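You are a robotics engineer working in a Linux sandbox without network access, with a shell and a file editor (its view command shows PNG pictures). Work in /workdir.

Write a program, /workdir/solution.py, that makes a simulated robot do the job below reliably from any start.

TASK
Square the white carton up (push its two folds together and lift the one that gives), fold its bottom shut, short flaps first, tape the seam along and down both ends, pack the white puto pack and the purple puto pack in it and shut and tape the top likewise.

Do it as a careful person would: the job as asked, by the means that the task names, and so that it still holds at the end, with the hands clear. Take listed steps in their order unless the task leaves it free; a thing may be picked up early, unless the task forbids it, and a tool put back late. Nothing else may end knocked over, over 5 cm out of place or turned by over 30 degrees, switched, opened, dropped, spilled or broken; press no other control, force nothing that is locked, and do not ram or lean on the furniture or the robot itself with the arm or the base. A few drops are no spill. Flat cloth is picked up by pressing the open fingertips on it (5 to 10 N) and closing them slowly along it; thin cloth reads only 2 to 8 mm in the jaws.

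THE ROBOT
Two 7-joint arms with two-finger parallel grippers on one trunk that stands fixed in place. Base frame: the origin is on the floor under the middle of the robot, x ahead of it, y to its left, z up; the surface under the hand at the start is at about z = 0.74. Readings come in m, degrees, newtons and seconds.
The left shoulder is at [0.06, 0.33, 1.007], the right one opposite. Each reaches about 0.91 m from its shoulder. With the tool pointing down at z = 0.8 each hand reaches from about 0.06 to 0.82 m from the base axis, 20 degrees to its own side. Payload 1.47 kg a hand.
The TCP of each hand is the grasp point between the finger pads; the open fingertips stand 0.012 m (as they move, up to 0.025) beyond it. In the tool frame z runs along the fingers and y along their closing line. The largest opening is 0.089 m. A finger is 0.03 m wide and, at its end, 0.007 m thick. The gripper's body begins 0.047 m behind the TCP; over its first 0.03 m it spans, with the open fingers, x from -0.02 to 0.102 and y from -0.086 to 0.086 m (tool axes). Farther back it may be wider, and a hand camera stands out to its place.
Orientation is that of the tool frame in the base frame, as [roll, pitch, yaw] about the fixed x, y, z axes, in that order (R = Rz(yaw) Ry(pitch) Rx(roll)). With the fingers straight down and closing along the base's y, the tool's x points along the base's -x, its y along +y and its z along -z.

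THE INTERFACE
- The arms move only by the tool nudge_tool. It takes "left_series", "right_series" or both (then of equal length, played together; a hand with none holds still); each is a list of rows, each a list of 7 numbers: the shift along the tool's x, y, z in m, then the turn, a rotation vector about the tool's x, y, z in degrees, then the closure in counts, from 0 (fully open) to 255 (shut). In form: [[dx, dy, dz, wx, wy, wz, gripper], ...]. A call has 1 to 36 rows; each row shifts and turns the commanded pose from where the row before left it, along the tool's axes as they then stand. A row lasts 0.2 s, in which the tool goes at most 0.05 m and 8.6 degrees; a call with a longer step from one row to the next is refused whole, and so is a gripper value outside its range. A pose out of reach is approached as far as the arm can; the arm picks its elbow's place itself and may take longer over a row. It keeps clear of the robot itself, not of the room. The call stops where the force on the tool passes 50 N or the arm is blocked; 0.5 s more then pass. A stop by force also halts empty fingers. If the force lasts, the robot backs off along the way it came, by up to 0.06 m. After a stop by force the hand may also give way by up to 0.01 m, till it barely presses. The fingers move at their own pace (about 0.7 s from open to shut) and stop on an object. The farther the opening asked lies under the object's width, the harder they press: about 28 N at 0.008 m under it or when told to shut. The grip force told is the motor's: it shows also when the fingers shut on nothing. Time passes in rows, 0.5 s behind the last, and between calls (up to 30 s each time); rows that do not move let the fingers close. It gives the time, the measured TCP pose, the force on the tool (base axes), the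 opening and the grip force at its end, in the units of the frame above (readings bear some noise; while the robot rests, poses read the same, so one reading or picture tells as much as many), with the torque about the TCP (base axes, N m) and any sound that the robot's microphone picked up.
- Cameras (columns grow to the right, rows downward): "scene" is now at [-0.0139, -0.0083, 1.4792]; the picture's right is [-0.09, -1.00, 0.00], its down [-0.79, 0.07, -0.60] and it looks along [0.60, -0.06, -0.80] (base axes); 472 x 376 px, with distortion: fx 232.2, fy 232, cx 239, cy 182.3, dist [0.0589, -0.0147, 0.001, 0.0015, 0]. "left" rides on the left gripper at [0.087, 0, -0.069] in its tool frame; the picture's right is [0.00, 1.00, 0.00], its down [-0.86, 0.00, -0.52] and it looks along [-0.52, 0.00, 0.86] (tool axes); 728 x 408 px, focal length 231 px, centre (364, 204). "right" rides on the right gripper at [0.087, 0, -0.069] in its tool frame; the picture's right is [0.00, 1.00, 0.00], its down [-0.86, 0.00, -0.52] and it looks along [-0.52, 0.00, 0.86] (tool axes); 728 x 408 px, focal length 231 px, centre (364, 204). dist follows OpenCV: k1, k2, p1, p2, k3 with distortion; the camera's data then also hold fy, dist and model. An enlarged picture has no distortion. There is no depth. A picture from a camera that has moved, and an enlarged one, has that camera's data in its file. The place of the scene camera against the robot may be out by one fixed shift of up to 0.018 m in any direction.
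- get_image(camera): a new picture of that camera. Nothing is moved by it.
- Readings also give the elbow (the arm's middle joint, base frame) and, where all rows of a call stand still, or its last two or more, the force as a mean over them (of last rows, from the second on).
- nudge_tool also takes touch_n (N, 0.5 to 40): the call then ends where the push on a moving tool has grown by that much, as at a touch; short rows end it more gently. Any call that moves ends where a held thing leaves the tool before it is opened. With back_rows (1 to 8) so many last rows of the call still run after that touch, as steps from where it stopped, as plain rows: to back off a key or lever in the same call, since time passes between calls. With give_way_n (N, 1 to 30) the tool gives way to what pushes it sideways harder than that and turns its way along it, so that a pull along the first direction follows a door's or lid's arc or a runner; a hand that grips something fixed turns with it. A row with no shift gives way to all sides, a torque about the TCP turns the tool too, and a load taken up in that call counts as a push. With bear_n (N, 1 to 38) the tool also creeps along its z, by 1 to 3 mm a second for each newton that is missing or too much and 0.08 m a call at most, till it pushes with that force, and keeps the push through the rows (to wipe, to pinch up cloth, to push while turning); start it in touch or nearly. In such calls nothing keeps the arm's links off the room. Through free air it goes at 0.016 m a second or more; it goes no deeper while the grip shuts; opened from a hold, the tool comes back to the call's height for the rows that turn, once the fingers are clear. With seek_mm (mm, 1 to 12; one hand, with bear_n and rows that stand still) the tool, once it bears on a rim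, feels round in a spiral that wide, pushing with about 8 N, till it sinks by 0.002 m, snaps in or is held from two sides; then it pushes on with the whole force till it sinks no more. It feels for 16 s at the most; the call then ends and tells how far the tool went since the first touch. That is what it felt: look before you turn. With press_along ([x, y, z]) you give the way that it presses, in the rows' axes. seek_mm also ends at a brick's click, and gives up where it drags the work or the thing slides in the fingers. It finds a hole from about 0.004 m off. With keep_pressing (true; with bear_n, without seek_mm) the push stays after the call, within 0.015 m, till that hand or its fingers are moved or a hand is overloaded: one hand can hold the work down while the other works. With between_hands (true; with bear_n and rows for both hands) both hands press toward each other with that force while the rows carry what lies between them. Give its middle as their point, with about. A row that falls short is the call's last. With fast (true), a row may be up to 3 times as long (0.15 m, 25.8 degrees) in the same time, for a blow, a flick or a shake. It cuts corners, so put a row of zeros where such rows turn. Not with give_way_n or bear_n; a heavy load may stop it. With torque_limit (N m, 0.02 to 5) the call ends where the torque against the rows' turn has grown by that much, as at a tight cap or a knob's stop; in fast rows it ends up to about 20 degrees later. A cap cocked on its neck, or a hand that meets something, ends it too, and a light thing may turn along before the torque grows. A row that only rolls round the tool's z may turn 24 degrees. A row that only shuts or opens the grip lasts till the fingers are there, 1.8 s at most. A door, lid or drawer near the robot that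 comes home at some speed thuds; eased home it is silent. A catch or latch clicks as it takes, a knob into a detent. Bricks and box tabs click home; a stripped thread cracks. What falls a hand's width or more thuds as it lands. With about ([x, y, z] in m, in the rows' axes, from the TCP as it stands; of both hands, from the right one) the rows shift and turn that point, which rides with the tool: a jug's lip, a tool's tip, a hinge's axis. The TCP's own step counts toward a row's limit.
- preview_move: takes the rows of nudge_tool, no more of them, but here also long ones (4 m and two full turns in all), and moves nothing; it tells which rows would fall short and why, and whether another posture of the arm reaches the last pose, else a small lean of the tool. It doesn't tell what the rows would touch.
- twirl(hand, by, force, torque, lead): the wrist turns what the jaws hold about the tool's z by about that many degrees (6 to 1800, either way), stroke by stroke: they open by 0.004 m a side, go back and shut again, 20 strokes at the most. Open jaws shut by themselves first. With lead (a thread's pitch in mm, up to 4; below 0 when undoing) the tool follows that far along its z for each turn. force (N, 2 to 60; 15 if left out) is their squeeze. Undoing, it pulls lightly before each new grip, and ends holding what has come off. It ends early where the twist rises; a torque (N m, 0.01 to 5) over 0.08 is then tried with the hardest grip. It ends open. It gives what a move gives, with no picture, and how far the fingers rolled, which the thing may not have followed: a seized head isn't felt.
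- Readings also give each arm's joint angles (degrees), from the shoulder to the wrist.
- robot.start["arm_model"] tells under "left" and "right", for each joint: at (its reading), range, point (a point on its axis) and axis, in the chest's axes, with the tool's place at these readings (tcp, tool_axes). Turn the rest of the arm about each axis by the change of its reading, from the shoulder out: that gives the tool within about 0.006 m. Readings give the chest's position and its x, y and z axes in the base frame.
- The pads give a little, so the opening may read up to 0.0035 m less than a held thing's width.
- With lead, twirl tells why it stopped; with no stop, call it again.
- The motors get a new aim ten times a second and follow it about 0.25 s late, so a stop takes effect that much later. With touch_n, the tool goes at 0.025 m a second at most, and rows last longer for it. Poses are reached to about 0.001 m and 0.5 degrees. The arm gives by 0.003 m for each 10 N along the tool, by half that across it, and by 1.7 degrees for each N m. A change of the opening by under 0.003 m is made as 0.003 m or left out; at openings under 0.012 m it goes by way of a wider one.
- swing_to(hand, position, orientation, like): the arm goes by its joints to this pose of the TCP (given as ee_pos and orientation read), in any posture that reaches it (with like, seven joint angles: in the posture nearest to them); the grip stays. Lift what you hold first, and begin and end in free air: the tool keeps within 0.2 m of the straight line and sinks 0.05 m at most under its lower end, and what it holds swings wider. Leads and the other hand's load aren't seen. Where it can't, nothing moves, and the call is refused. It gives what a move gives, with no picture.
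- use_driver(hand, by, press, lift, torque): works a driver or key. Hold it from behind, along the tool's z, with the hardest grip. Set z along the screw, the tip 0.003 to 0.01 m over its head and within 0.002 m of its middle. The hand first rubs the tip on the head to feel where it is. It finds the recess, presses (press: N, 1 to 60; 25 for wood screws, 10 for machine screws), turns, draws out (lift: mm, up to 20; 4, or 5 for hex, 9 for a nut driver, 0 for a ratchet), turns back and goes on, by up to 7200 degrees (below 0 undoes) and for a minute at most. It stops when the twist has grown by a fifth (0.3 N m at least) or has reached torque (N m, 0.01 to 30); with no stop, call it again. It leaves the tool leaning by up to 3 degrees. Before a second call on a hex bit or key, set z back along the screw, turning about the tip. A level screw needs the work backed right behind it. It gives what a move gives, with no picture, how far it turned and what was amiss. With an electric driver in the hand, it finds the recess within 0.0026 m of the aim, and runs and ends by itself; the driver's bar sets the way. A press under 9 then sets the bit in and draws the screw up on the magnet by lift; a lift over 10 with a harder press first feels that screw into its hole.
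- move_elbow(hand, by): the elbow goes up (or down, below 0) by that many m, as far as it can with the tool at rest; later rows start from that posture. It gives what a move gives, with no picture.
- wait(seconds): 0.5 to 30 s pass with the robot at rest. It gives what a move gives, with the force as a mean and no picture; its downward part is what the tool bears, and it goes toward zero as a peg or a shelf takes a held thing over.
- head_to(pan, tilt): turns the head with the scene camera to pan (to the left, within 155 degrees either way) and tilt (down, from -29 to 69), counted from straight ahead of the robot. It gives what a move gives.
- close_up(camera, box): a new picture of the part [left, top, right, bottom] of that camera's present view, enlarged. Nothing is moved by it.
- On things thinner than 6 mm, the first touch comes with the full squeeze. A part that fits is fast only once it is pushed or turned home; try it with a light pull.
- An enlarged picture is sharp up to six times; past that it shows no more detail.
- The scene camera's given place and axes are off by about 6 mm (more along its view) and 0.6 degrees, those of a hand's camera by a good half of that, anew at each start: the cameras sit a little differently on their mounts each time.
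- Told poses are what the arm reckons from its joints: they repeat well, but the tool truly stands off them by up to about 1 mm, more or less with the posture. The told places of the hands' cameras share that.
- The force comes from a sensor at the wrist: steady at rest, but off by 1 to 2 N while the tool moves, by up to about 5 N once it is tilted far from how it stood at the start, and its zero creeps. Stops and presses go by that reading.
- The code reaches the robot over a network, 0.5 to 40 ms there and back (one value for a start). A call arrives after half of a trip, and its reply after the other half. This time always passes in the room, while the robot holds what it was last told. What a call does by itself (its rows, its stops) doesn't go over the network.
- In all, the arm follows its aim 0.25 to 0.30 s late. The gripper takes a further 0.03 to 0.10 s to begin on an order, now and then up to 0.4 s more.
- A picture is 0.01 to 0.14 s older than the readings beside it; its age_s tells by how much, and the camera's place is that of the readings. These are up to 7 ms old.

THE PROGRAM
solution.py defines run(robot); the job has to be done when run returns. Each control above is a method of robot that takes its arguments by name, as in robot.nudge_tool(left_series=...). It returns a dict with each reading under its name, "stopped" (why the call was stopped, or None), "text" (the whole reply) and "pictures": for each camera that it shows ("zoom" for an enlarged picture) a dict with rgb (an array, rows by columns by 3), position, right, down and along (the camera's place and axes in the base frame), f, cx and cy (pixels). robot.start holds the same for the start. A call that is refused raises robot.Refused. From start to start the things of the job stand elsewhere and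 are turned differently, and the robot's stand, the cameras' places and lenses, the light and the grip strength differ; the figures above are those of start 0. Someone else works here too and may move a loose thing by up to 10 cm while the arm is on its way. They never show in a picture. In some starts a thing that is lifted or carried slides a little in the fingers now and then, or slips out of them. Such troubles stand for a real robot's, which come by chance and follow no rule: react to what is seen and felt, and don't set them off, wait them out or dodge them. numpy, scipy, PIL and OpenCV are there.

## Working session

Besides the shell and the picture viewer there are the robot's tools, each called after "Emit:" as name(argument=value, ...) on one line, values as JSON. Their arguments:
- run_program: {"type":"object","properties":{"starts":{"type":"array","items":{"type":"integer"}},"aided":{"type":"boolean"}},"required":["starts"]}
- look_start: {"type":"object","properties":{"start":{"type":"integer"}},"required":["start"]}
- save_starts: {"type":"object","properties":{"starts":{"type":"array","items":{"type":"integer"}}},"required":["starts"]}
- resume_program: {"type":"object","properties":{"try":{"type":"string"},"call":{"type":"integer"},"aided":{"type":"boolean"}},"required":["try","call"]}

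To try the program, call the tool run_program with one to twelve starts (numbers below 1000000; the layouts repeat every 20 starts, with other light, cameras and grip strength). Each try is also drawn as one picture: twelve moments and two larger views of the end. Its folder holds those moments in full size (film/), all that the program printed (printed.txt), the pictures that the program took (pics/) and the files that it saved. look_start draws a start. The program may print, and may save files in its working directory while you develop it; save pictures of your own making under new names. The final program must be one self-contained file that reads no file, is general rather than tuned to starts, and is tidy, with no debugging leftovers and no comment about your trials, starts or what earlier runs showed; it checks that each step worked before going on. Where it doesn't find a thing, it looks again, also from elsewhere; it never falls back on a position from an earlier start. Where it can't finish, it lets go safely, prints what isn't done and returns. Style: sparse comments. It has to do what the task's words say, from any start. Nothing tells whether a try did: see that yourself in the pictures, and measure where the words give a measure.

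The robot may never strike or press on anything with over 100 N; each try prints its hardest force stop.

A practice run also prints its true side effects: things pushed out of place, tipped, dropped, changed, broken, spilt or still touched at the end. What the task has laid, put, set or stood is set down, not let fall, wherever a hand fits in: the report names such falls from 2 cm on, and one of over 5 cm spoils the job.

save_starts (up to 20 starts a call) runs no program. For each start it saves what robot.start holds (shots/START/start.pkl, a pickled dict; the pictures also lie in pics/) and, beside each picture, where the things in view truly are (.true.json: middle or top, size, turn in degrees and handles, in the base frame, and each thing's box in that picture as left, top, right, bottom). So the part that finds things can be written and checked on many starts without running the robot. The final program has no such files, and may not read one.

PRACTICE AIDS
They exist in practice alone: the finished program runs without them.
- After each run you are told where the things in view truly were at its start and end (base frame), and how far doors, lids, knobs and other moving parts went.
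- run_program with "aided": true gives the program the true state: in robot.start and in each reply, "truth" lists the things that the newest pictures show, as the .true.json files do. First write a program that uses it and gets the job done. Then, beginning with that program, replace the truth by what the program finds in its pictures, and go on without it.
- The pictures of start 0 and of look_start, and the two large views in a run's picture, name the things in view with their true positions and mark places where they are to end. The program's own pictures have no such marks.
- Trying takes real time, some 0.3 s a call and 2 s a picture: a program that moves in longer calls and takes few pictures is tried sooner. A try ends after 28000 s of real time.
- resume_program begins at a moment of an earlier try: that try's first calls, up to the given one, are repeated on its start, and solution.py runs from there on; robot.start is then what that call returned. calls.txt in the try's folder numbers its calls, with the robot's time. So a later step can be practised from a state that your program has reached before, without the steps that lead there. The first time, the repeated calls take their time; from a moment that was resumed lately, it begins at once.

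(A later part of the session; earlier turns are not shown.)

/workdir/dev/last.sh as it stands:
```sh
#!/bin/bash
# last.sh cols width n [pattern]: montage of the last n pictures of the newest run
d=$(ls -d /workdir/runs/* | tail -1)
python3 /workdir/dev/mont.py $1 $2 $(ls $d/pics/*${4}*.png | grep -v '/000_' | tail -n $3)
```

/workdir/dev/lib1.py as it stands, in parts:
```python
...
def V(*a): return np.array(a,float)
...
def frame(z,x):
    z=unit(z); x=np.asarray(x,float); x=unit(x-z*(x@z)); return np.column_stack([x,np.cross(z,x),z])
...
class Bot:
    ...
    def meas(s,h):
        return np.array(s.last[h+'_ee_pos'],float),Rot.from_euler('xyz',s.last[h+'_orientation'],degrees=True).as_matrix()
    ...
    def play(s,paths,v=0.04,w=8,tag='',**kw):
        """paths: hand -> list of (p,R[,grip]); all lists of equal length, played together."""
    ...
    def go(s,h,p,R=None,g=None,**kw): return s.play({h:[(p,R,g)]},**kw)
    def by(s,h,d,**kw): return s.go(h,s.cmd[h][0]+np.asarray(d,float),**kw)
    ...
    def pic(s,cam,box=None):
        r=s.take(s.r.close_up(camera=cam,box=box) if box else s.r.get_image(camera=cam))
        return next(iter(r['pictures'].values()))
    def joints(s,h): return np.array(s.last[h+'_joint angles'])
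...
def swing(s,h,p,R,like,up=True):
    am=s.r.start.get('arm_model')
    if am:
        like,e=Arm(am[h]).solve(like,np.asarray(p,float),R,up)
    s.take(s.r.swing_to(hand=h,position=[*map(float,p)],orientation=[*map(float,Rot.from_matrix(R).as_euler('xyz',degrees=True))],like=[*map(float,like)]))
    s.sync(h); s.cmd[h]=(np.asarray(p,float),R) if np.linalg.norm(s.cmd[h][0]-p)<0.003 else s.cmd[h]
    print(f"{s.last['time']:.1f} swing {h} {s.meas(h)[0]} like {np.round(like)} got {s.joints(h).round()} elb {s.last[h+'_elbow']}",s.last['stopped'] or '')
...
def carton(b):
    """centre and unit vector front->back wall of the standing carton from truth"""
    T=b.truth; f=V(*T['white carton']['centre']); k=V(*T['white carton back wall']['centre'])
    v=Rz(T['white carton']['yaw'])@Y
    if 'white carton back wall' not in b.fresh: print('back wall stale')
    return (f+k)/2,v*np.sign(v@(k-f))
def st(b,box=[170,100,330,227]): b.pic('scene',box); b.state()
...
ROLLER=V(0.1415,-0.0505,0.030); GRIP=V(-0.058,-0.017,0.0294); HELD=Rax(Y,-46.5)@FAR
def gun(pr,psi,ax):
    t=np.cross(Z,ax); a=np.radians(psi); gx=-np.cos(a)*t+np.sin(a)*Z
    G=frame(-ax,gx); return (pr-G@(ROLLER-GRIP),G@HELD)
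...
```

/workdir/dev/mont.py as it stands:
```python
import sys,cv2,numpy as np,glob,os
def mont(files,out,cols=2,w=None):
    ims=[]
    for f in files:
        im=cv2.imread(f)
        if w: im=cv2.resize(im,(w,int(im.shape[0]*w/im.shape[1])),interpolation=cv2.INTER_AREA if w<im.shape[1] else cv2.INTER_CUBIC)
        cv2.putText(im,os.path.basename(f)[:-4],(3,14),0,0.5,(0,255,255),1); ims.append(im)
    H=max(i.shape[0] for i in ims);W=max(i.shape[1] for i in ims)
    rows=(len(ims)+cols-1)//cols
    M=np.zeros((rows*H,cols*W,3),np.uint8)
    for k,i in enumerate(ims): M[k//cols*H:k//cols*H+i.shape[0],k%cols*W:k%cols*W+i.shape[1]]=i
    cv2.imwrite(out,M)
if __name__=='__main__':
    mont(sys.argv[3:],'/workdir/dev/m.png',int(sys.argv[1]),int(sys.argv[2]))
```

View /workdir/runs/031_start6/film.png

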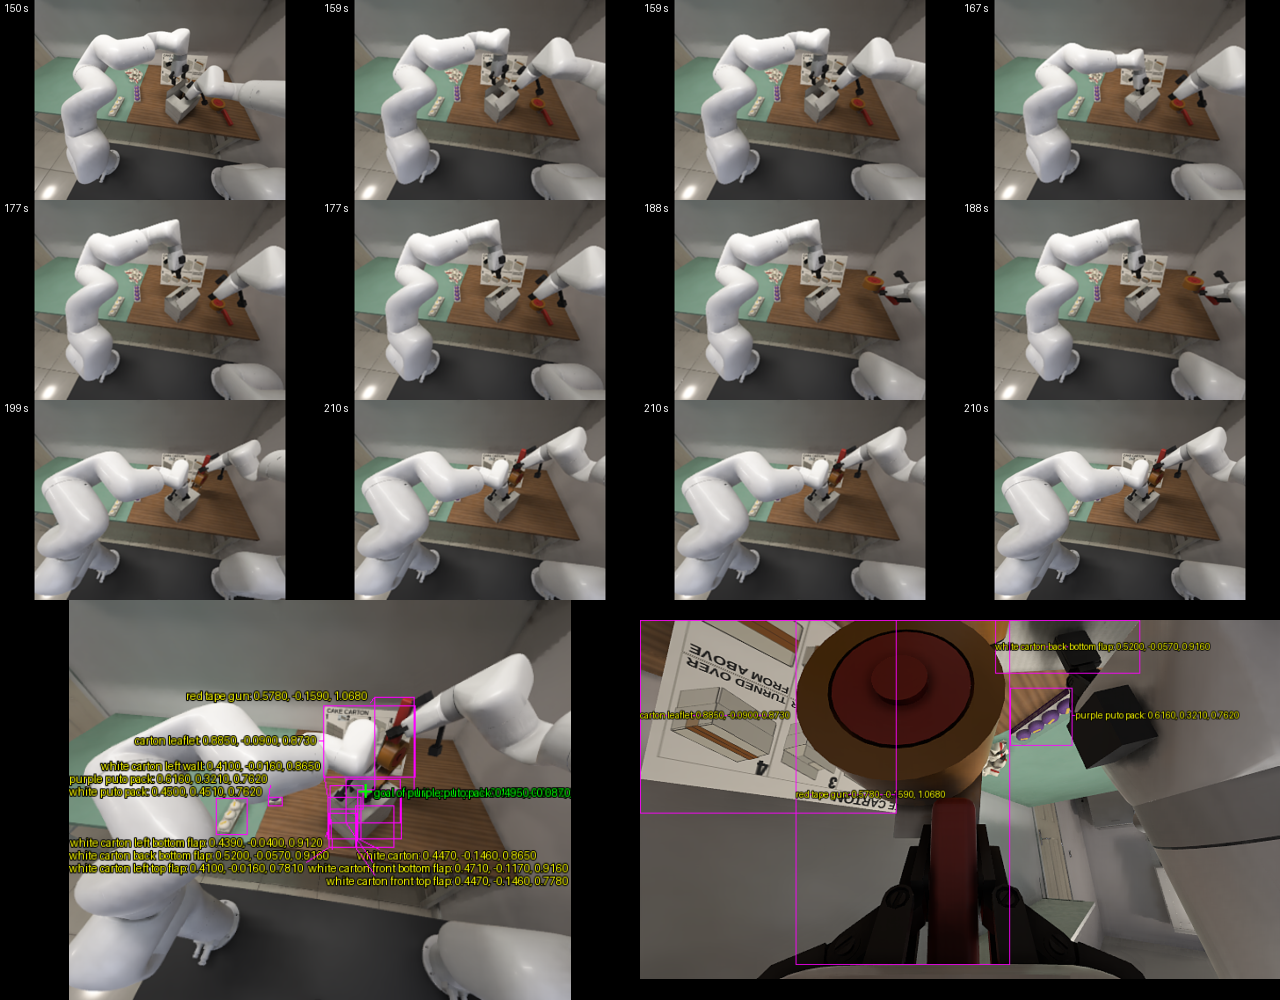

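```bash
cd /workdir; tail -1 runs/031_start6/calls.txt; cat > dev/exp.py <<'E'

def run(robot):
    b=Bot(robot); st(b)
    C,v=carton(b); t=np.cross(Z,v); print(C,v)
    b.grip['left']=82
    b.play({'left':[(b.cmd['left'][0]+0.08*Z+0.03*t,None),(V(0.42,0.3,1.05),None)]})
    box=[215,120,315,200]
    def rp():
        p,R=b.meas('right'); G=R@HELD.T; return p+G@(ROLLER-GRIP)-C
    z0=rp()[2]; x=rp()@t; print(x,z0)
    for dz,psi in ((0.008,268),(0.012,268),(0.005,300),(0.005,318),(0.004,240)):
        b.play({'right':[gun(C+x*t+(z0-0.003)*Z,psi,v),gun(C+x*t+(z0-dz)*Z,psi,v)]},v=0.005,w=5)
        x+=0.025
        b.play({'right':[gun(C+x*t+(z0-dz)*Z,psi,v)]},v=0.005); st(b,box)
E
cat dev/lib1.py dev/exp.py > solution.py
```

```text
141 209.9 s close_up
```

Emit:
resume_program(try="031_start6", call=141, aided=true)

```text
start 6: the program ran to its end; ended at 243 s after 18 calls; force stops 0; side effects: tape gun is still touched; picture: runs/032_start6/film.png
truly, at the start (base frame, m): white carton middle [0.516, -0.015, 0.741], turned -90.0 degrees; white puto pack middle [0.546, 0.17, 0.762], turned -2.0 degrees; white carton inside top [0.471, -0.015, 0.818], turned -90.0 degrees; purple puto pack middle [0.616, 0.321, 0.762], turned -161.0 degrees; white carton back bottom flap middle [0.428, -0.165, 0.75], turned to 0.0 degrees (shut 90.0, open 0.0); white carton back wall middle [0.516, -0.165, 0.75], turned to 178.0 degrees (shut 90.0, open 0.0); white carton front bottom flap middle [0.428, -0.015, 0.741], turned to 0.0 degrees (shut 90.0, open 0.0); white carton back top flap middle [0.604, -0.165, 0.75], turned to 0.0 degrees (shut 90.0, open 0.0); white carton left bottom flap middle [0.431, 0.02, 0.748], turned to 0.0 degrees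 (shut 90.0, open 0.0); white carton left wall middle [0.516, 0.02, 0.748], turned to 2.0 degrees (shut 90.0, open 0.0); white carton front top flap middle [0.604, -0.015, 0.741], turned to 0.0 degrees (shut 90.0, open 0.0); white carton left top flap middle [0.601, 0.02, 0.748], turned to 0.0 degrees (shut 90.0, open 0.0); red tape gun middle [0.54, -0.416, 0.769], turned 10.0 degrees
truly, at the end (base frame, m): white carton middle [0.457, -0.13, 0.865], turned -41.0 degrees; white puto pack middle [0.45, 0.451, 0.762], turned -2.0 degrees; white carton inside top [0.508, -0.072, 0.91], turned -41.0 degrees; purple puto pack middle [0.616, 0.321, 0.762], turned -161.0 degrees; red tape gun middle [0.516, -0.132, 1.028], turned 176.0 degrees; white carton right bottom flap middle [0.563, -0.121, 0.912], turned to 90.0 degrees (shut 90.0, open 0.0); white carton front bottom flap middle [0.483, -0.101, 0.915], turned to 90.3 degrees (shut 90.0, open 0.0); white carton back bottom flap middle [0.533, -0.043, 0.915], turned to 90.3 degrees (shut 90.0, open 0.0); white carton left bottom flap middle [0.453, -0.024, 0.912], turned to 90.0 degrees (shut 90.0, open 0.0); white carton right wall middle [0.592, -0.146, 0.865], turned to 90.0 degrees (shut 90.0, open 0.0); white carton back wall middle [0.559, -0.015, 0.865], turned to 90.0 degrees (shut 90.0, open 0.0); white carton left wall middle [0.424, 0.002, 0.865], turned to 90.0 degrees (shut 90.0, open 0.0); white carton right top flap middle [0.592, -0.146, 0.781], turned to -0.0 degrees (shut 90.0, open 0.0); white carton front top flap middle [0.458, -0.13, 0.778], turned to 0.2 degrees (shut 90.0, open 0.0); white carton left top flap middle [0.424, 0.002, 0.781], turned to -0.0 degrees (shut 90.0, open 0.0);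 carton leaflet middle [0.885, -0.09, 0.873], turned -90.0 degrees
truly, parts that move: white carton back bottom flap turns from 90 (shut) to 0 (open) degrees: 0 at the start, 0 to 90.3 on the way, 90.3 at the end; white carton back wall turns from 90 (shut) to 0 (open) degrees: 178 at the start, 90 to 178 on the way, 90 at the end; white carton front bottom flap turns from 90 (shut) to 0 (open) degrees: 0 at the start, 0 to 90.3 on the way, 90.3 at the end; white carton back top flap turns from 90 (shut) to 0 (open) degrees: 0 at the start, 0 to 0.8 on the way, 0.7 at the end; white carton left bottom flap turns from 90 (shut) to 0 (open) degrees: 0 at the start, 0 to 90 on the way, 90 at the end; white carton left wall turns from 90 (shut) to 0 (open) degrees: 2 at the start, 2 to 90 on the way, 90 at the end; white carton front top flap turns from 90 (shut) to 0 (open) degrees: 0 at the start, 0 to 0.6 on the way, 0.2 at the end; white carton left top flap turns from 90 (shut) to 0 (open) degrees: 0 at the start, 0 to 0 on the way, -0 at the end
     bb=89 fb=89 lb=90 rb=90 lw=90 [0.447, -0.146, 0.865] -40.0 90 
[ 0.4955 -0.087   0.865 ] [0.6428 0.766  0.    ]
213.0  l[0.419 0.3   1.05 ] F[ 0.2  0.3 -0.1]  
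-0.04993401789357856 0.06654830519557164
214.2  r[ 0.566 -0.146  1.128] F[ 0.  -1.7 10.3] ERR[ 1. -2.  6.] 0  
215.7  r[ 0.547 -0.13   1.128] F[ 0.6 -1.4  9.3] ERR[ 1. -2.  6.] 0  
     bb=90 fb=90 lb=90 rb=90 lw=90 [0.447, -0.146, 0.865] -40.0 90 
216.9  r[ 0.547 -0.13   1.127] F[ 0.4 -1.8 14.2] ERR[ 1. -1. 10.] 1  
218.4  r[ 0.529 -0.115  1.128] F[ 1.  -1.9 14.4] ERR[ 2. -3. 10.] 1  
     bb=90 fb=90 lb=90 rb=90 lw=90 [0.447, -0.146, 0.865] -40.0 90 
223.8  r[ 0.441 -0.041  1.117] F[-0.8 -0.2  4. ]  
225.3  r[ 0.423 -0.026  1.116] F[ 0.4 -0.9  3. ]  
     bb=90 fb=90 lb=90 rb=90 lw=90 [0.446, -0.146, 0.865] -40.0 90 
228.7  r[0.38  0.01  1.084] F[-0.6 -0.1  1.5]  
230.2  r[0.361 0.026 1.083] F[ 0.2 -1.   1.7] ERR[-0. -0. -2.] 1  
     bb=90 fb=90 lb=90 rb=90 lw=90 [0.446, -0.146, 0.865] -40.0 90 
241.8  r[ 0.557 -0.137  1.081] F[-0.5 -0.5 -4.6] ERR[ 1.  0. -2.] 1  
243.3  r[ 0.538 -0.121  1.082] F[-0.4 -0.8 -4.5] ERR[ 1.  0. -2.] 1  
     bb=90 fb=90 lb=90 rb=90 lw=90 [0.457, -0.13, 0.865] -41.0 90
```

```bash
cd /workdir; dev/last.sh 3 520 5
```

```text
(no output)
```

View /workdir/dev/m.png

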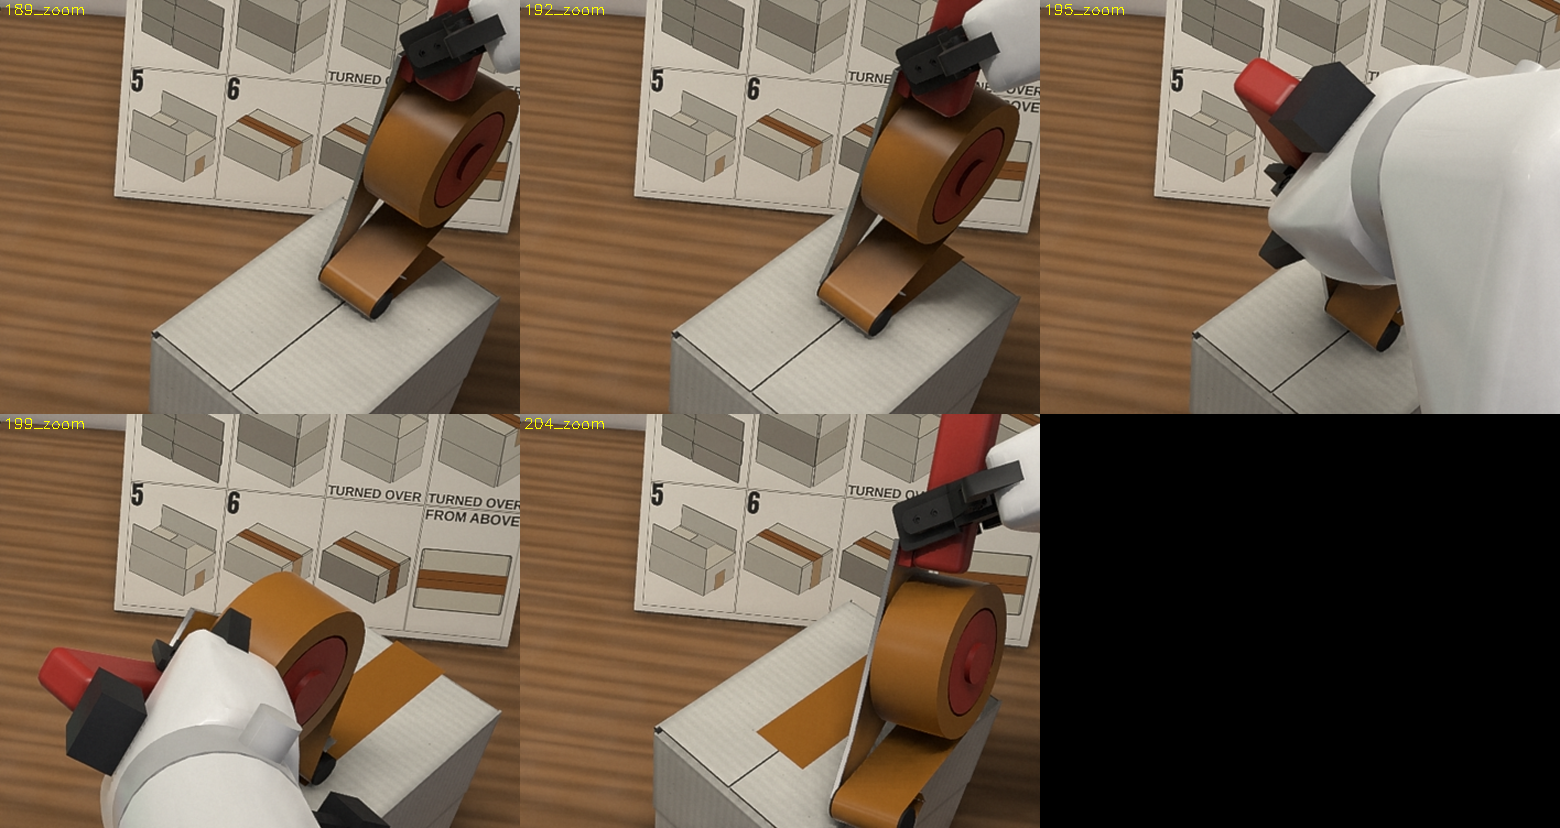

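```bash
cd /workdir; python3 -c "
from PIL import Image
d='runs/032_start6/pics/'
ims=[Image.open(d+n+'_zoom.png') for n in ('189','192','199','204')]
print(ims[0].size)
W,H=ims[0].size
o=Image.new('RGB',(1400,1400))
for i,im in enumerate(ims):
    o.paste(im.crop((int(W*.5),int(H*.375),W,H)).resize((700,700),Image.LANCZOS),(i%2*700,i//2*700))
o.save('dev/m.png')"
```

```text
(472, 376)
```

View /workdir/dev/m.png

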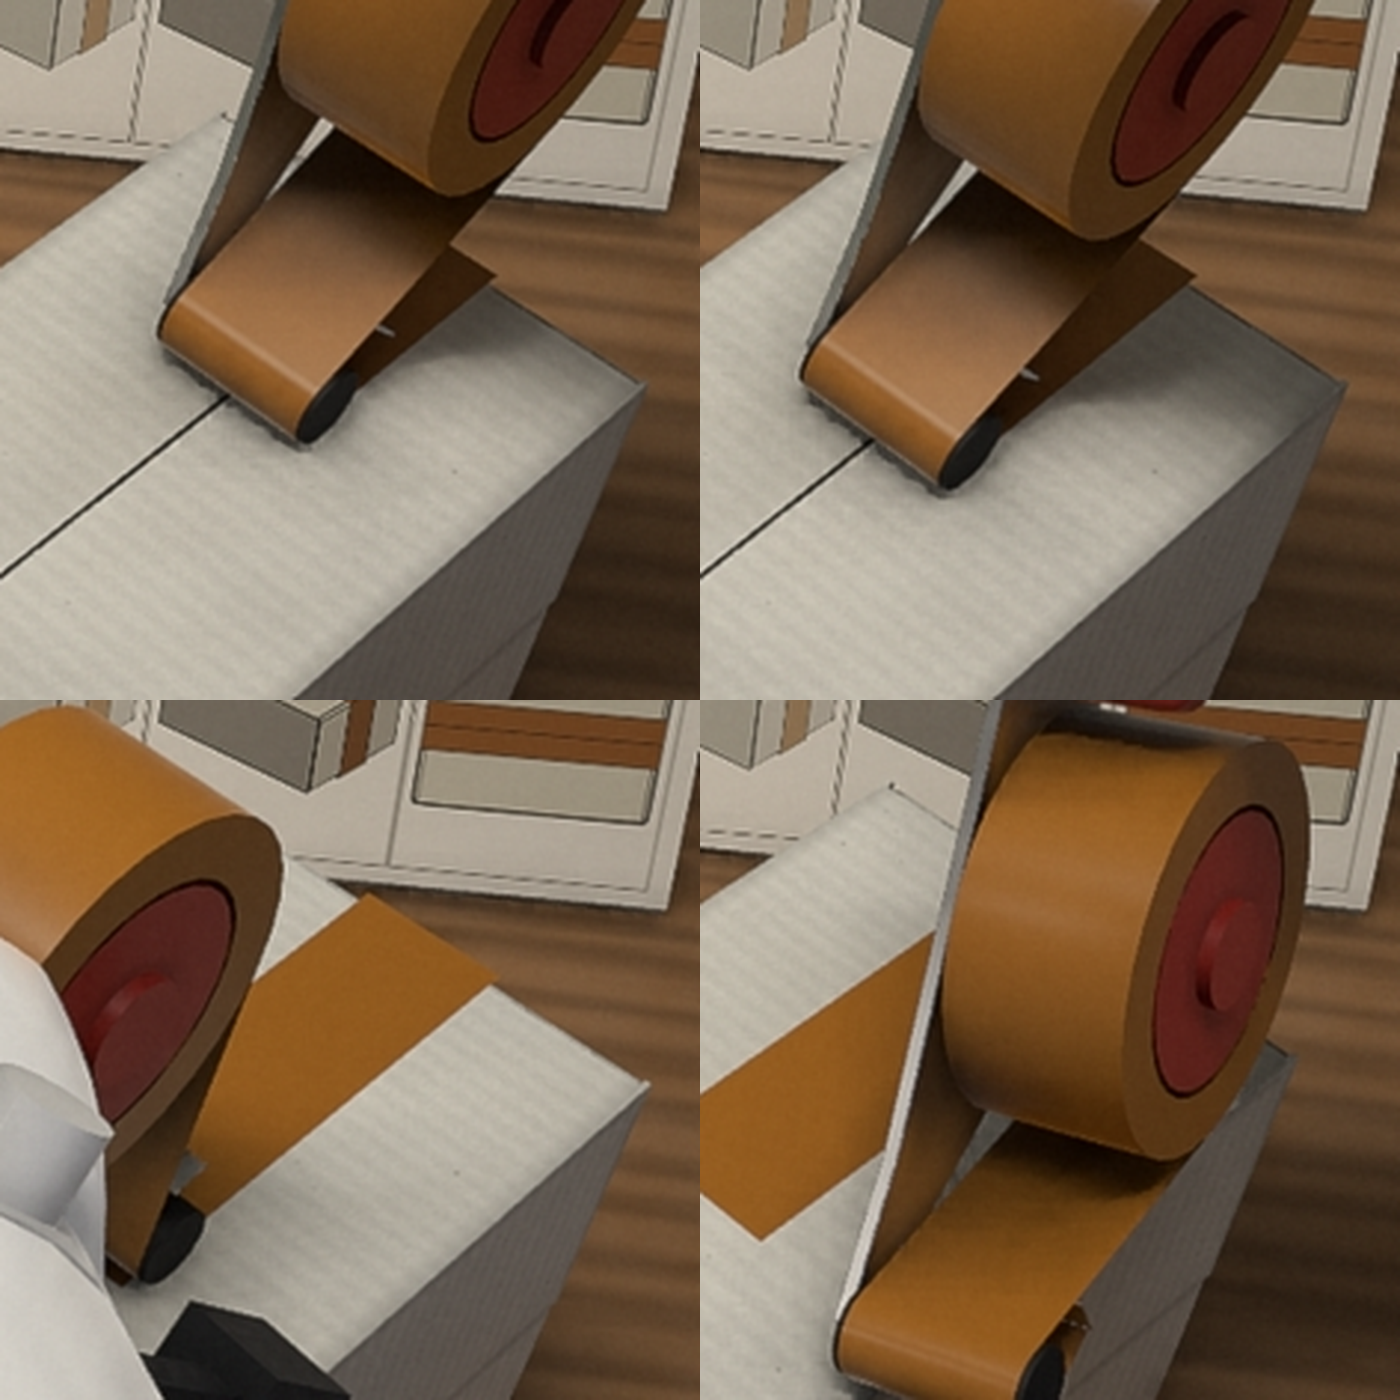

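```bash
cd /workdir
cat > dev/exp.py <<'E'

def run(robot):
    b=Bot(robot); st(b)
    C,v=carton(b); t=np.cross(Z,v); print(C,v)
    b.grip['left']=82
    R=frame(-Z-0.8*v,t)
    P=C-0.03*t+0.06*v+0.0515*Z-0.0245*R[:,2]
    b.play({'left':[(b.cmd['left'][0]+0.06*Z+0.03*t,None),(P+0.1*Z+0.1*v+0.08*t,None),(P+0.06*Z+0.06*v,R,255)]}); print(b.joints('left'))
    box=[180,110,300,205]
    def rp():
        p,R=b.meas('right'); G=R@HELD.T; q=p+G@(ROLLER-GRIP)-C; return V(q@t,q@v,q[2])
    x,_,z0=rp(); print(x,z0); z0-=0.004
    for x,psi in ((0,290),(0.05,310),(0.10,330)):
        b.play({'right':[gun(C+x*t+z0*Z,psi,v)]},v=0.008,w=4); print(b.joints('right'),rp())
    st(b,box)
    b.go('left',P+0.015*Z); b.by('left',-0.03*Z,touch_n=5,v=0.005); b.by('left',-0.002*Z)
    E=C+0.112*t+0.0515*Z
    b.play({'right':[gun(E+0.009*(np.cos(a)*t+np.sin(a)*Z),332,v) for a in np.radians([90,60,30,0])]},v=0.004); print(b.joints('right'),rp())
    b.by('right',-0.02*Z,v=0.005);print(b.joints('right'),rp())
    b.by('right',-0.03*Z,v=0.005);print(b.joints('right'),rp()); st(b,box); b.pic('right'); b.pic('left')
E
cat dev/lib1.py dev/exp.py > solution.py
```

```text
(no output)
```

Emit:
resume_program(try="031_start6", call=141, aided=true)

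```text
start 6: the program ran to its end; ended at 234 s after 15 calls; force stops 0; side effects: cake carton back bottom is still touched; tape gun is still touched; picture: runs/033_start6/film.png
truly, at the start (base frame, m): white carton middle [0.516, -0.015, 0.741], turned -90.0 degrees; white puto pack middle [0.546, 0.17, 0.762], turned -2.0 degrees; white carton inside top [0.471, -0.015, 0.818], turned -90.0 degrees; purple puto pack middle [0.616, 0.321, 0.762], turned -161.0 degrees; white carton back bottom flap middle [0.428, -0.165, 0.75], turned to 0.0 degrees (shut 90.0, open 0.0); white carton back wall middle [0.516, -0.165, 0.75], turned to 178.0 degrees (shut 90.0, open 0.0); white carton front bottom flap middle [0.428, -0.015, 0.741], turned to 0.0 degrees (shut 90.0, open 0.0); white carton back top flap middle [0.604, -0.165, 0.75], turned to 0.0 degrees (shut 90.0, open 0.0); white carton left bottom flap middle [0.431, 0.02, 0.748], turned to 0.0 degrees (shut 90.0, open 0.0); white carton left wall middle [0.516, 0.02, 0.748], turned to 2.0 degrees (shut 90.0, open 0.0); white carton front top flap middle [0.604, -0.015, 0.741], turned to 0.0 degrees (shut 90.0, open 0.0); white carton left top flap middle [0.601, 0.02, 0.748], turned to 0.0 degrees (shut 90.0, open 0.0); red tape gun middle [0.54, -0.416, 0.769], turned 10.0 degrees
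truly, at the end (base frame, m): white carton middle [0.456, -0.154, 0.865], turned -38.0 degrees; white puto pack middle [0.45, 0.451, 0.762], turned -2.0 degrees; white carton inside top [0.503, -0.093, 0.91], turned -38.0 degrees; purple puto pack middle [0.616, 0.321, 0.762], turned -161.0 degrees; white carton back bottom flap middle [0.526, -0.062, 0.915], turned to 89.8 degrees (shut 90.0, open 0.0); white carton back wall middle [0.549, -0.032, 0.865], turned to 90.0 degrees (shut 90.0, open 0.0); red tape gun middle [0.327, 0.054, 0.974], turned -40.0 degrees; white carton right bottom flap middle [0.561, -0.138, 0.912], turned to 89.7 degrees (shut 90.0, open 0.0); white carton front bottom flap middle [0.479, -0.124, 0.915], turned to 89.9 degrees (shut 90.0, open 0.0); white carton left bottom flap middle [0.444, -0.048, 0.912], turned to 89.7 degrees (shut 90.0, open 0.0); white carton back top flap middle [0.549, -0.033, 0.778], turned to 0.4 degrees (shut 90.0, open 0.0); white carton left wall middle [0.414, -0.025, 0.865], turned to 90.0 degrees (shut 90.0, open 0.0); white carton left top flap middle [0.414, -0.025, 0.781], turned to -0.0 degrees (shut 90.0, open 0.0); white carton front top flap middle [0.456, -0.153, 0.778], turned to 0.5 degrees (shut 90.0, open 0.0); carton leaflet middle [0.885, -0.09, 0.873], turned -90.0 degrees
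truly, parts that move: white carton back bottom flap turns from 90 (shut) to 0 (open) degrees: 0 at the start, 0 to 89.8 on the way, 89.8 at the end; white carton back wall turns from 90 (shut) to 0 (open) degrees: 178 at the start, 90 to 178 on the way, 90 at the end; white carton front bottom flap turns from 90 (shut) to 0 (open) degrees: 0 at the start, 0 to 89.9 on the way, 89.9 at the end; white carton back top flap turns from 90 (shut) to 0 (open) degrees: 0 at the start, 0 to 0.4 on the way, 0.4 at the end; white carton left bottom flap turns from 90 (shut) to 0 (open) degrees: 0 at the start, 0 to 89.7 on the way, 89.7 at the end; white carton left wall turns from 90 (shut) to 0 (open) degrees: 2 at the start, 2 to 90 on the way, 90 at the end; white carton front top flap turns from 90 (shut) to 0 (open) degrees: 0 at the start, 0 to 0.5 on the way, 0.5 at the end; white carton left top flap turns from 90 (shut) to 0 (open) degrees: 0 at the start, 0 to 0 on the way, -0 at the end
     bb=89 fb=89 lb=90 rb=90 lw=90 [0.447, -0.146, 0.865] -40.0 90 
[ 0.4955 -0.087   0.865 ] [0.6428 0.766  0.    ]
213.4  l[ 0.605 -0.002  0.995] F[ 0.4  0.3 -0.2]  
[ 31.   53.8 -35.4  43.   61.9 108.9 153.3]
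-0.04988338698777265 0.06644830519557166
217.3  r[ 0.468 -0.064  1.128] F[ 0.1 -1.   5.6] ERR[ 0. -1.  2.] 1  
[  2.2 -32.4  29.1 138.3  29.2  24.4 134.1] [-0.0039  0.0015  0.0652]
220.9  r[0.379 0.011 1.1  ] F[ 0.3 -0.3  2.1]  
[ -5.9 -52.2  56.  146.   22.5  18.9 151.7] [0.046  0.0005 0.0636]
224.4  r[0.3   0.078 1.053] F[-0.2 -0.9  0.2] ERR[ 0. -0. -3.] 1  
[-10.  -79.2  77.3 142.   30.1  27.4 157.8] [ 0.0968 -0.      0.0624]
     bb=90 fb=90 lb=90 rb=90 lw=90 [0.447, -0.146, 0.865] -40.0 90 
226.2  l[ 0.568 -0.049  0.95 ] F[ 0.3  0.3 -0.4]  
227.7  l[ 0.568 -0.048  0.939] F[-0.2  0.4  1.4] ERR[ 1.  0. 18.] 0 row 5 (left hand): touch 
228.4  l[ 0.568 -0.048  0.939] F[ 1.5 -0.2  2.8]  
231.2  r[0.278 0.097 1.04 ] F[-4.1  2.2  3.4] ERR[-3.  3. -0.] 2  
[ -9.3 -83.3  80.1 139.3  29.4  30.7 161.2] [0.1205 0.0009 0.0569]
232.5  r[0.282 0.094 1.016] F[-0.3 -0.3 -5.4] ERR[ 1. -1. -4.] 0  
[ -9.3 -83.   83.1 140.8  31.5  28.8 162.7] [0.1185 0.0002 0.0288]
234.3  r[0.281 0.094 0.986] F[-1.2  0.3 -5.2] ERR[ 1. -1. -4.] 1  
[ -9.4 -84.9  87.8 141.7  33.8  27.2 164.9] [0.1173 0.0001 0.0009]
     bb=90 fb=90 lb=90 rb=90 lw=90 [0.456, -0.154, 0.865] -38.0 90
```

```bash
cd /workdir; dev/last.sh 2 700 4
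```

```text
(no output)
```

View /workdir/dev/m.png

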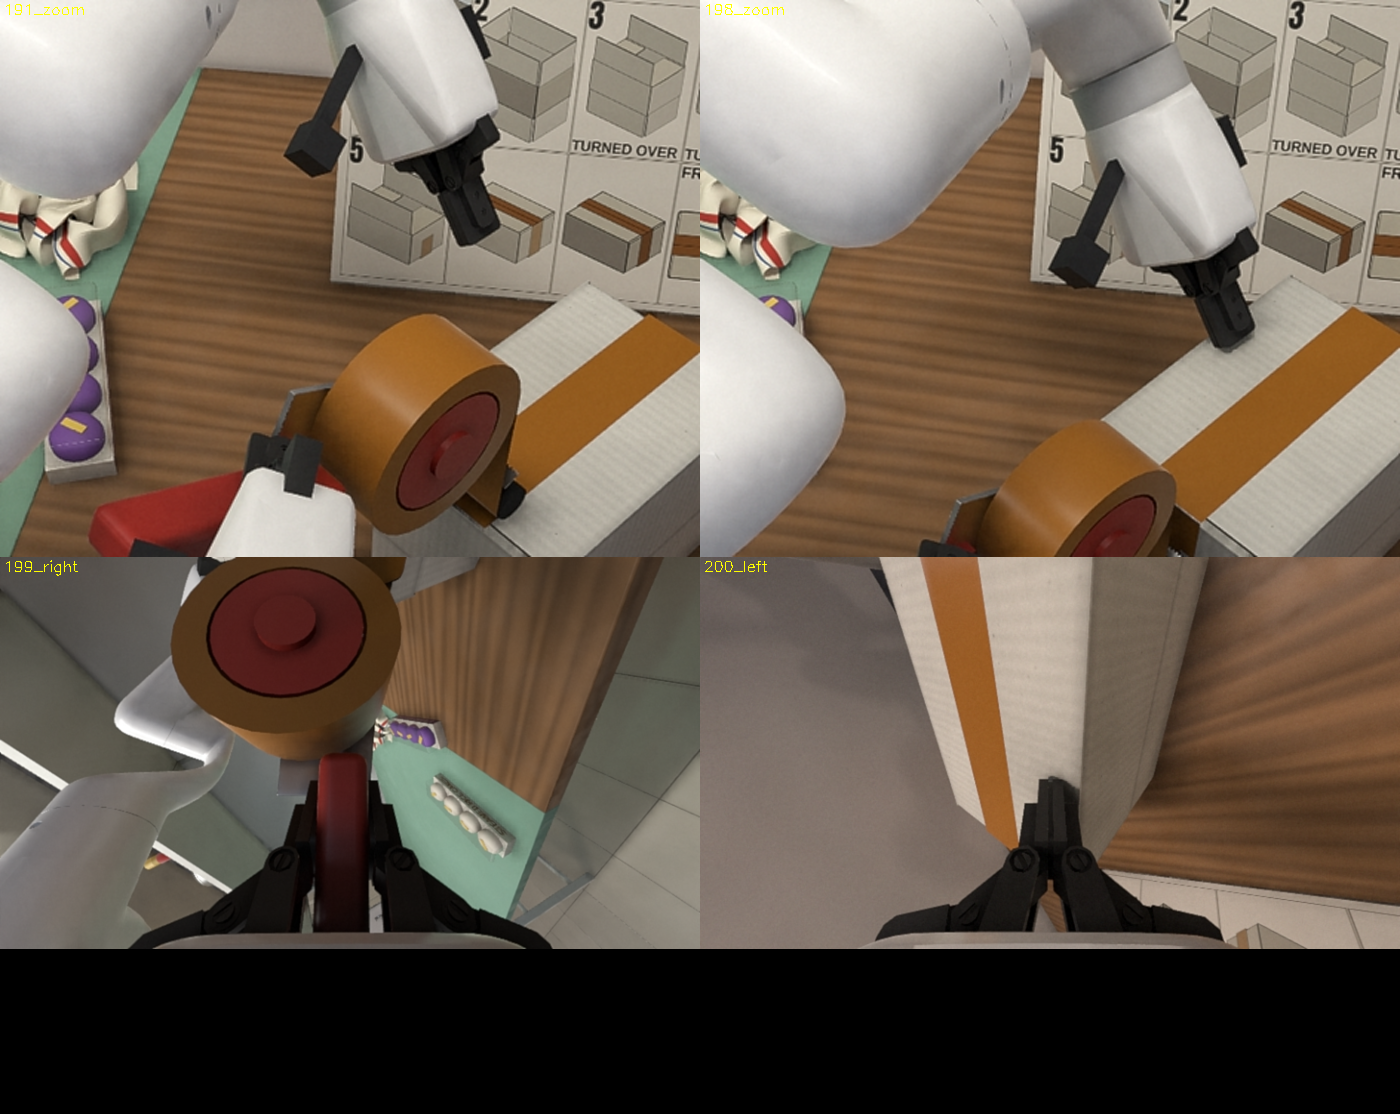

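```bash
cd /workdir; tail -1 runs/033_start6/calls.txt; cat > dev/exp.py <<'E'

def run(robot):
    b=Bot(robot); st(b)
    C,v=carton(b); t=np.cross(Z,v); print(C,v)
    def rp():
        p,R=b.meas('right'); G=R@HELD.T; q=p+G@(ROLLER-GRIP)-C; return V(q@t,q@v,q[2])
    b.by('left',0.05*Z+0.06*v)
    b.swing('left',C+0.17*t+0.14*v+0.04*Z,frame(-Z-0.8*v,v),b.joints('left'))
    box=[264,40,464,240]
    b.pic('left'); b.pic('left',box)
    q=rp(); P=C+q[0]*t+q[2]*Z+q[1]*v
    for psi in (322,314,306,298):
        b.play({'right':[gun(P,psi,v)]},w=3); b.pic('left',box)
    b.by('right',0.03*t,v=0.005); b.pic('left',box); st(b)
E
cat dev/lib1.py dev/exp.py > solution.py
```

```text
156 234.3 s get_image
```

Emit:
resume_program(try="033_start6", call=156, aided=true)

```text
start 6: the program ran to its end; ended at 245 s after 16 calls; force stops 0; side effects: tape gun is still touched; picture: runs/034_start6/film.png
truly, at the start (base frame, m): white carton middle [0.516, -0.015, 0.741], turned -90.0 degrees; white puto pack middle [0.546, 0.17, 0.762], turned -2.0 degrees; white carton inside top [0.471, -0.015, 0.818], turned -90.0 degrees; purple puto pack middle [0.616, 0.321, 0.762], turned -161.0 degrees; white carton back bottom flap middle [0.428, -0.165, 0.75], turned to 0.0 degrees (shut 90.0, open 0.0); white carton back wall middle [0.516, -0.165, 0.75], turned to 178.0 degrees (shut 90.0, open 0.0); white carton front bottom flap middle [0.428, -0.015, 0.741], turned to 0.0 degrees (shut 90.0, open 0.0); white carton back top flap middle [0.604, -0.165, 0.75], turned to 0.0 degrees (shut 90.0, open 0.0); white carton left bottom flap middle [0.431, 0.02, 0.748], turned to 0.0 degrees (shut 90.0, open 0.0); white carton left wall middle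 [0.516, 0.02, 0.748], turned to 2.0 degrees (shut 90.0, open 0.0); white carton front top flap middle [0.604, -0.015, 0.741], turned to 0.0 degrees (shut 90.0, open 0.0); white carton left top flap middle [0.601, 0.02, 0.748], turned to 0.0 degrees (shut 90.0, open 0.0); red tape gun middle [0.54, -0.416, 0.769], turned 10.0 degrees
truly, at the end (base frame, m): white carton middle [0.461, -0.157, 0.865], turned -38.0 degrees; white puto pack middle [0.45, 0.451, 0.762], turned -2.0 degrees; white carton inside top [0.508, -0.097, 0.91], turned -38.0 degrees; purple puto pack middle [0.616, 0.321, 0.762], turned -161.0 degrees; red tape gun middle [0.366, 0.019, 1.013], turned -38.0 degrees; white carton left wall middle [0.42, -0.028, 0.865], turned to 90.0 degrees (shut 90.0, open 0.0); white carton back wall middle [0.555, -0.037, 0.865], turned to 90.0 degrees (shut 90.0, open 0.0); white carton left top flap middle [0.42, -0.028, 0.781], turned to -0.0 degrees (shut 90.0, open 0.0); white carton back bottom flap middle [0.532, -0.067, 0.916], turned to 89.8 degrees (shut 90.0, open 0.0); white carton back top flap middle [0.555, -0.037, 0.778], turned to 0.4 degrees (shut 90.0, open 0.0); white carton front bottom flap middle [0.484, -0.128, 0.915], turned to 89.9 degrees (shut 90.0, open 0.0); white carton right bottom flap middle [0.566, -0.142, 0.912], turned to 89.7 degrees (shut 90.0, open 0.0); white carton front top flap middle [0.461, -0.157, 0.778], turned to 0.5 degrees (shut 90.0, open 0.0)
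truly, parts that move: white carton back bottom flap turns from 90 (shut) to 0 (open) degrees: 0 at the start, 0 to 89.8 on the way, 89.8 at the end; white carton back wall turns from 90 (shut) to 0 (open) degrees: 178 at the start, 90 to 178 on the way, 90 at the end; white carton front bottom flap turns from 90 (shut) to 0 (open) degrees: 0 at the start, 0 to 89.9 on the way, 89.9 at the end; white carton back top flap turns from 90 (shut) to 0 (open) degrees: 0 at the start, 0 to 0.4 on the way, 0.4 at the end; white carton left bottom flap turns from 90 (shut) to 0 (open) degrees: 0 at the start, 0 to 89.7 on the way, 89.7 at the end; white carton left wall turns from 90 (shut) to 0 (open) degrees: 2 at the start, 2 to 90 on the way, 90 at the end; white carton front top flap turns from 90 (shut) to 0 (open) degrees: 0 at the start, 0 to 0.5 on the way, 0.5 at the end; white carton left top flap turns from 90 (shut) to 0 (open) degrees: 0 at the start, 0 to 0 on the way, -0 at the end
     bb=90 fb=90 lb=90 rb=90 lw=90 [0.456, -0.154, 0.865] -38.0 90 
[ 0.5025 -0.093   0.865 ] [0.6157 0.788  0.    ]
235.3  l[ 0.604 -0.002  0.986] F[ 0.1  0.1 -0.8] ERR[-2. -1. -3.] 0  
238.3 swing left [0.455  0.1226 0.9055] like [ 20.  12. -10. 116.  37.  76.  45.] got [ 20.  12.  -9. 116.  37.  76.  45.] elb [0.1689, 0.2988, 1.2819] 
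239.9  r[0.3   0.073 1.016] F[-1.2 -0.5 -5.5]  
241.1  r[0.318 0.059 1.034] F[-0.5 -0.2 -5.3]  
242.3  r[0.337 0.044 1.048] F[-0.9 -0.3 -4.9]  
243.4  r[0.357 0.029 1.058] F[-0.9 -0.4 -5. ]  
245.2  r[0.333 0.047 1.058] F[-0.3 -0.4 -4.8]  
     bb=90 fb=90 lb=90 rb=90 lw=90 [0.461, -0.157, 0.865] -38.0 90
```

```bash
cd /workdir; dev/last.sh 3 560 8
```

```text
(no output)
```

View /workdir/dev/m.png

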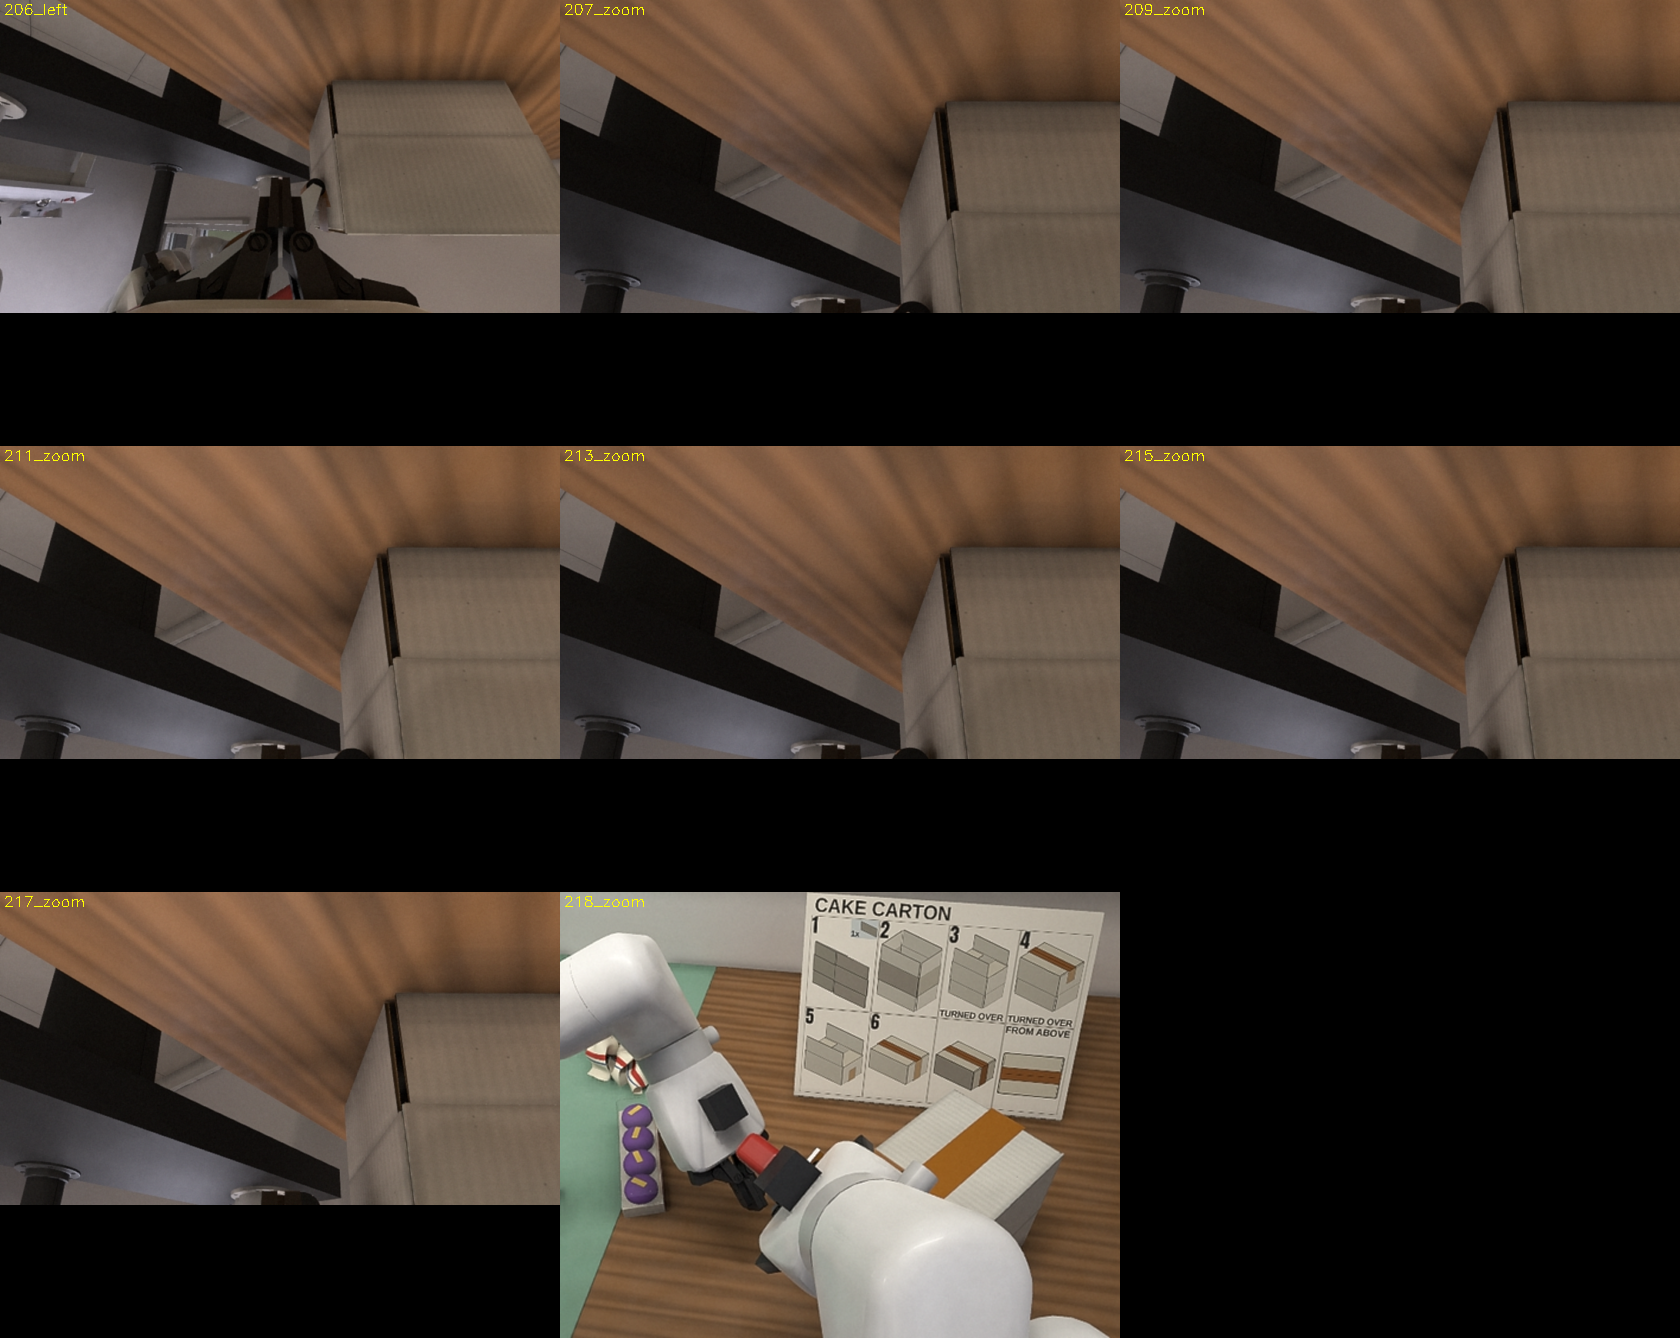

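```bash
cd /workdir; cat >> dev/lib1.py <<'E'
def proj(p,P):
    d=np.asarray(P)-np.array(p['position']); z=d@np.array(p['along'])
    return np.array([p['cx']+p['f']*(d@np.array(p['right']))/z,p['cy']+p['f']*(d@np.array(p['down']))/z])
def zoom(b,cam,P,w,p=None):
    p=p or b.pic(cam); H,W=p['rgb'].shape[:2]; c=proj(p,P); h=w*H/W
    x=np.clip(c[0]-w/2,0,W-w); y=np.clip(c[1]-h/2,0,H-h)
    return b.pic(cam,[float(x),float(y),float(x+w),float(y+h)])
E
cat > dev/exp.py <<'E'

def run(robot):
    b=Bot(robot); st(b)
    C,v=carton(b); t=np.cross(Z,v); print(C,v)
    def rp():
        p,R=b.meas('right'); G=R@HELD.T; q=p+G@(ROLLER-GRIP)-C; return V(q@t,q@v,q[2])
    b.by('left',0.05*Z+0.06*v)
    b.swing('left',C+0.19*t+0.14*v+0.10*Z,frame(-Z-0.8*v,v),b.joints('left'))
    p=b.pic('left'); T=C+0.12*t+0.02*Z
    zoom(b,'left',T,170,p)
    q=rp(); P=C+q[0]*t+q[2]*Z+q[1]*v
    for psi in (322,314,306,298):
        b.play({'right':[gun(P,psi,v)]},w=3); zoom(b,'left',T,170,p)
    b.by('right',0.03*t,v=0.005); zoom(b,'left',T,170,p)
    b.by('right',0.15*Z); zoom(b,'left',T,170,p); st(b)
E
cat dev/lib1.py dev/exp.py > solution.py
```

```text
(no output)
```

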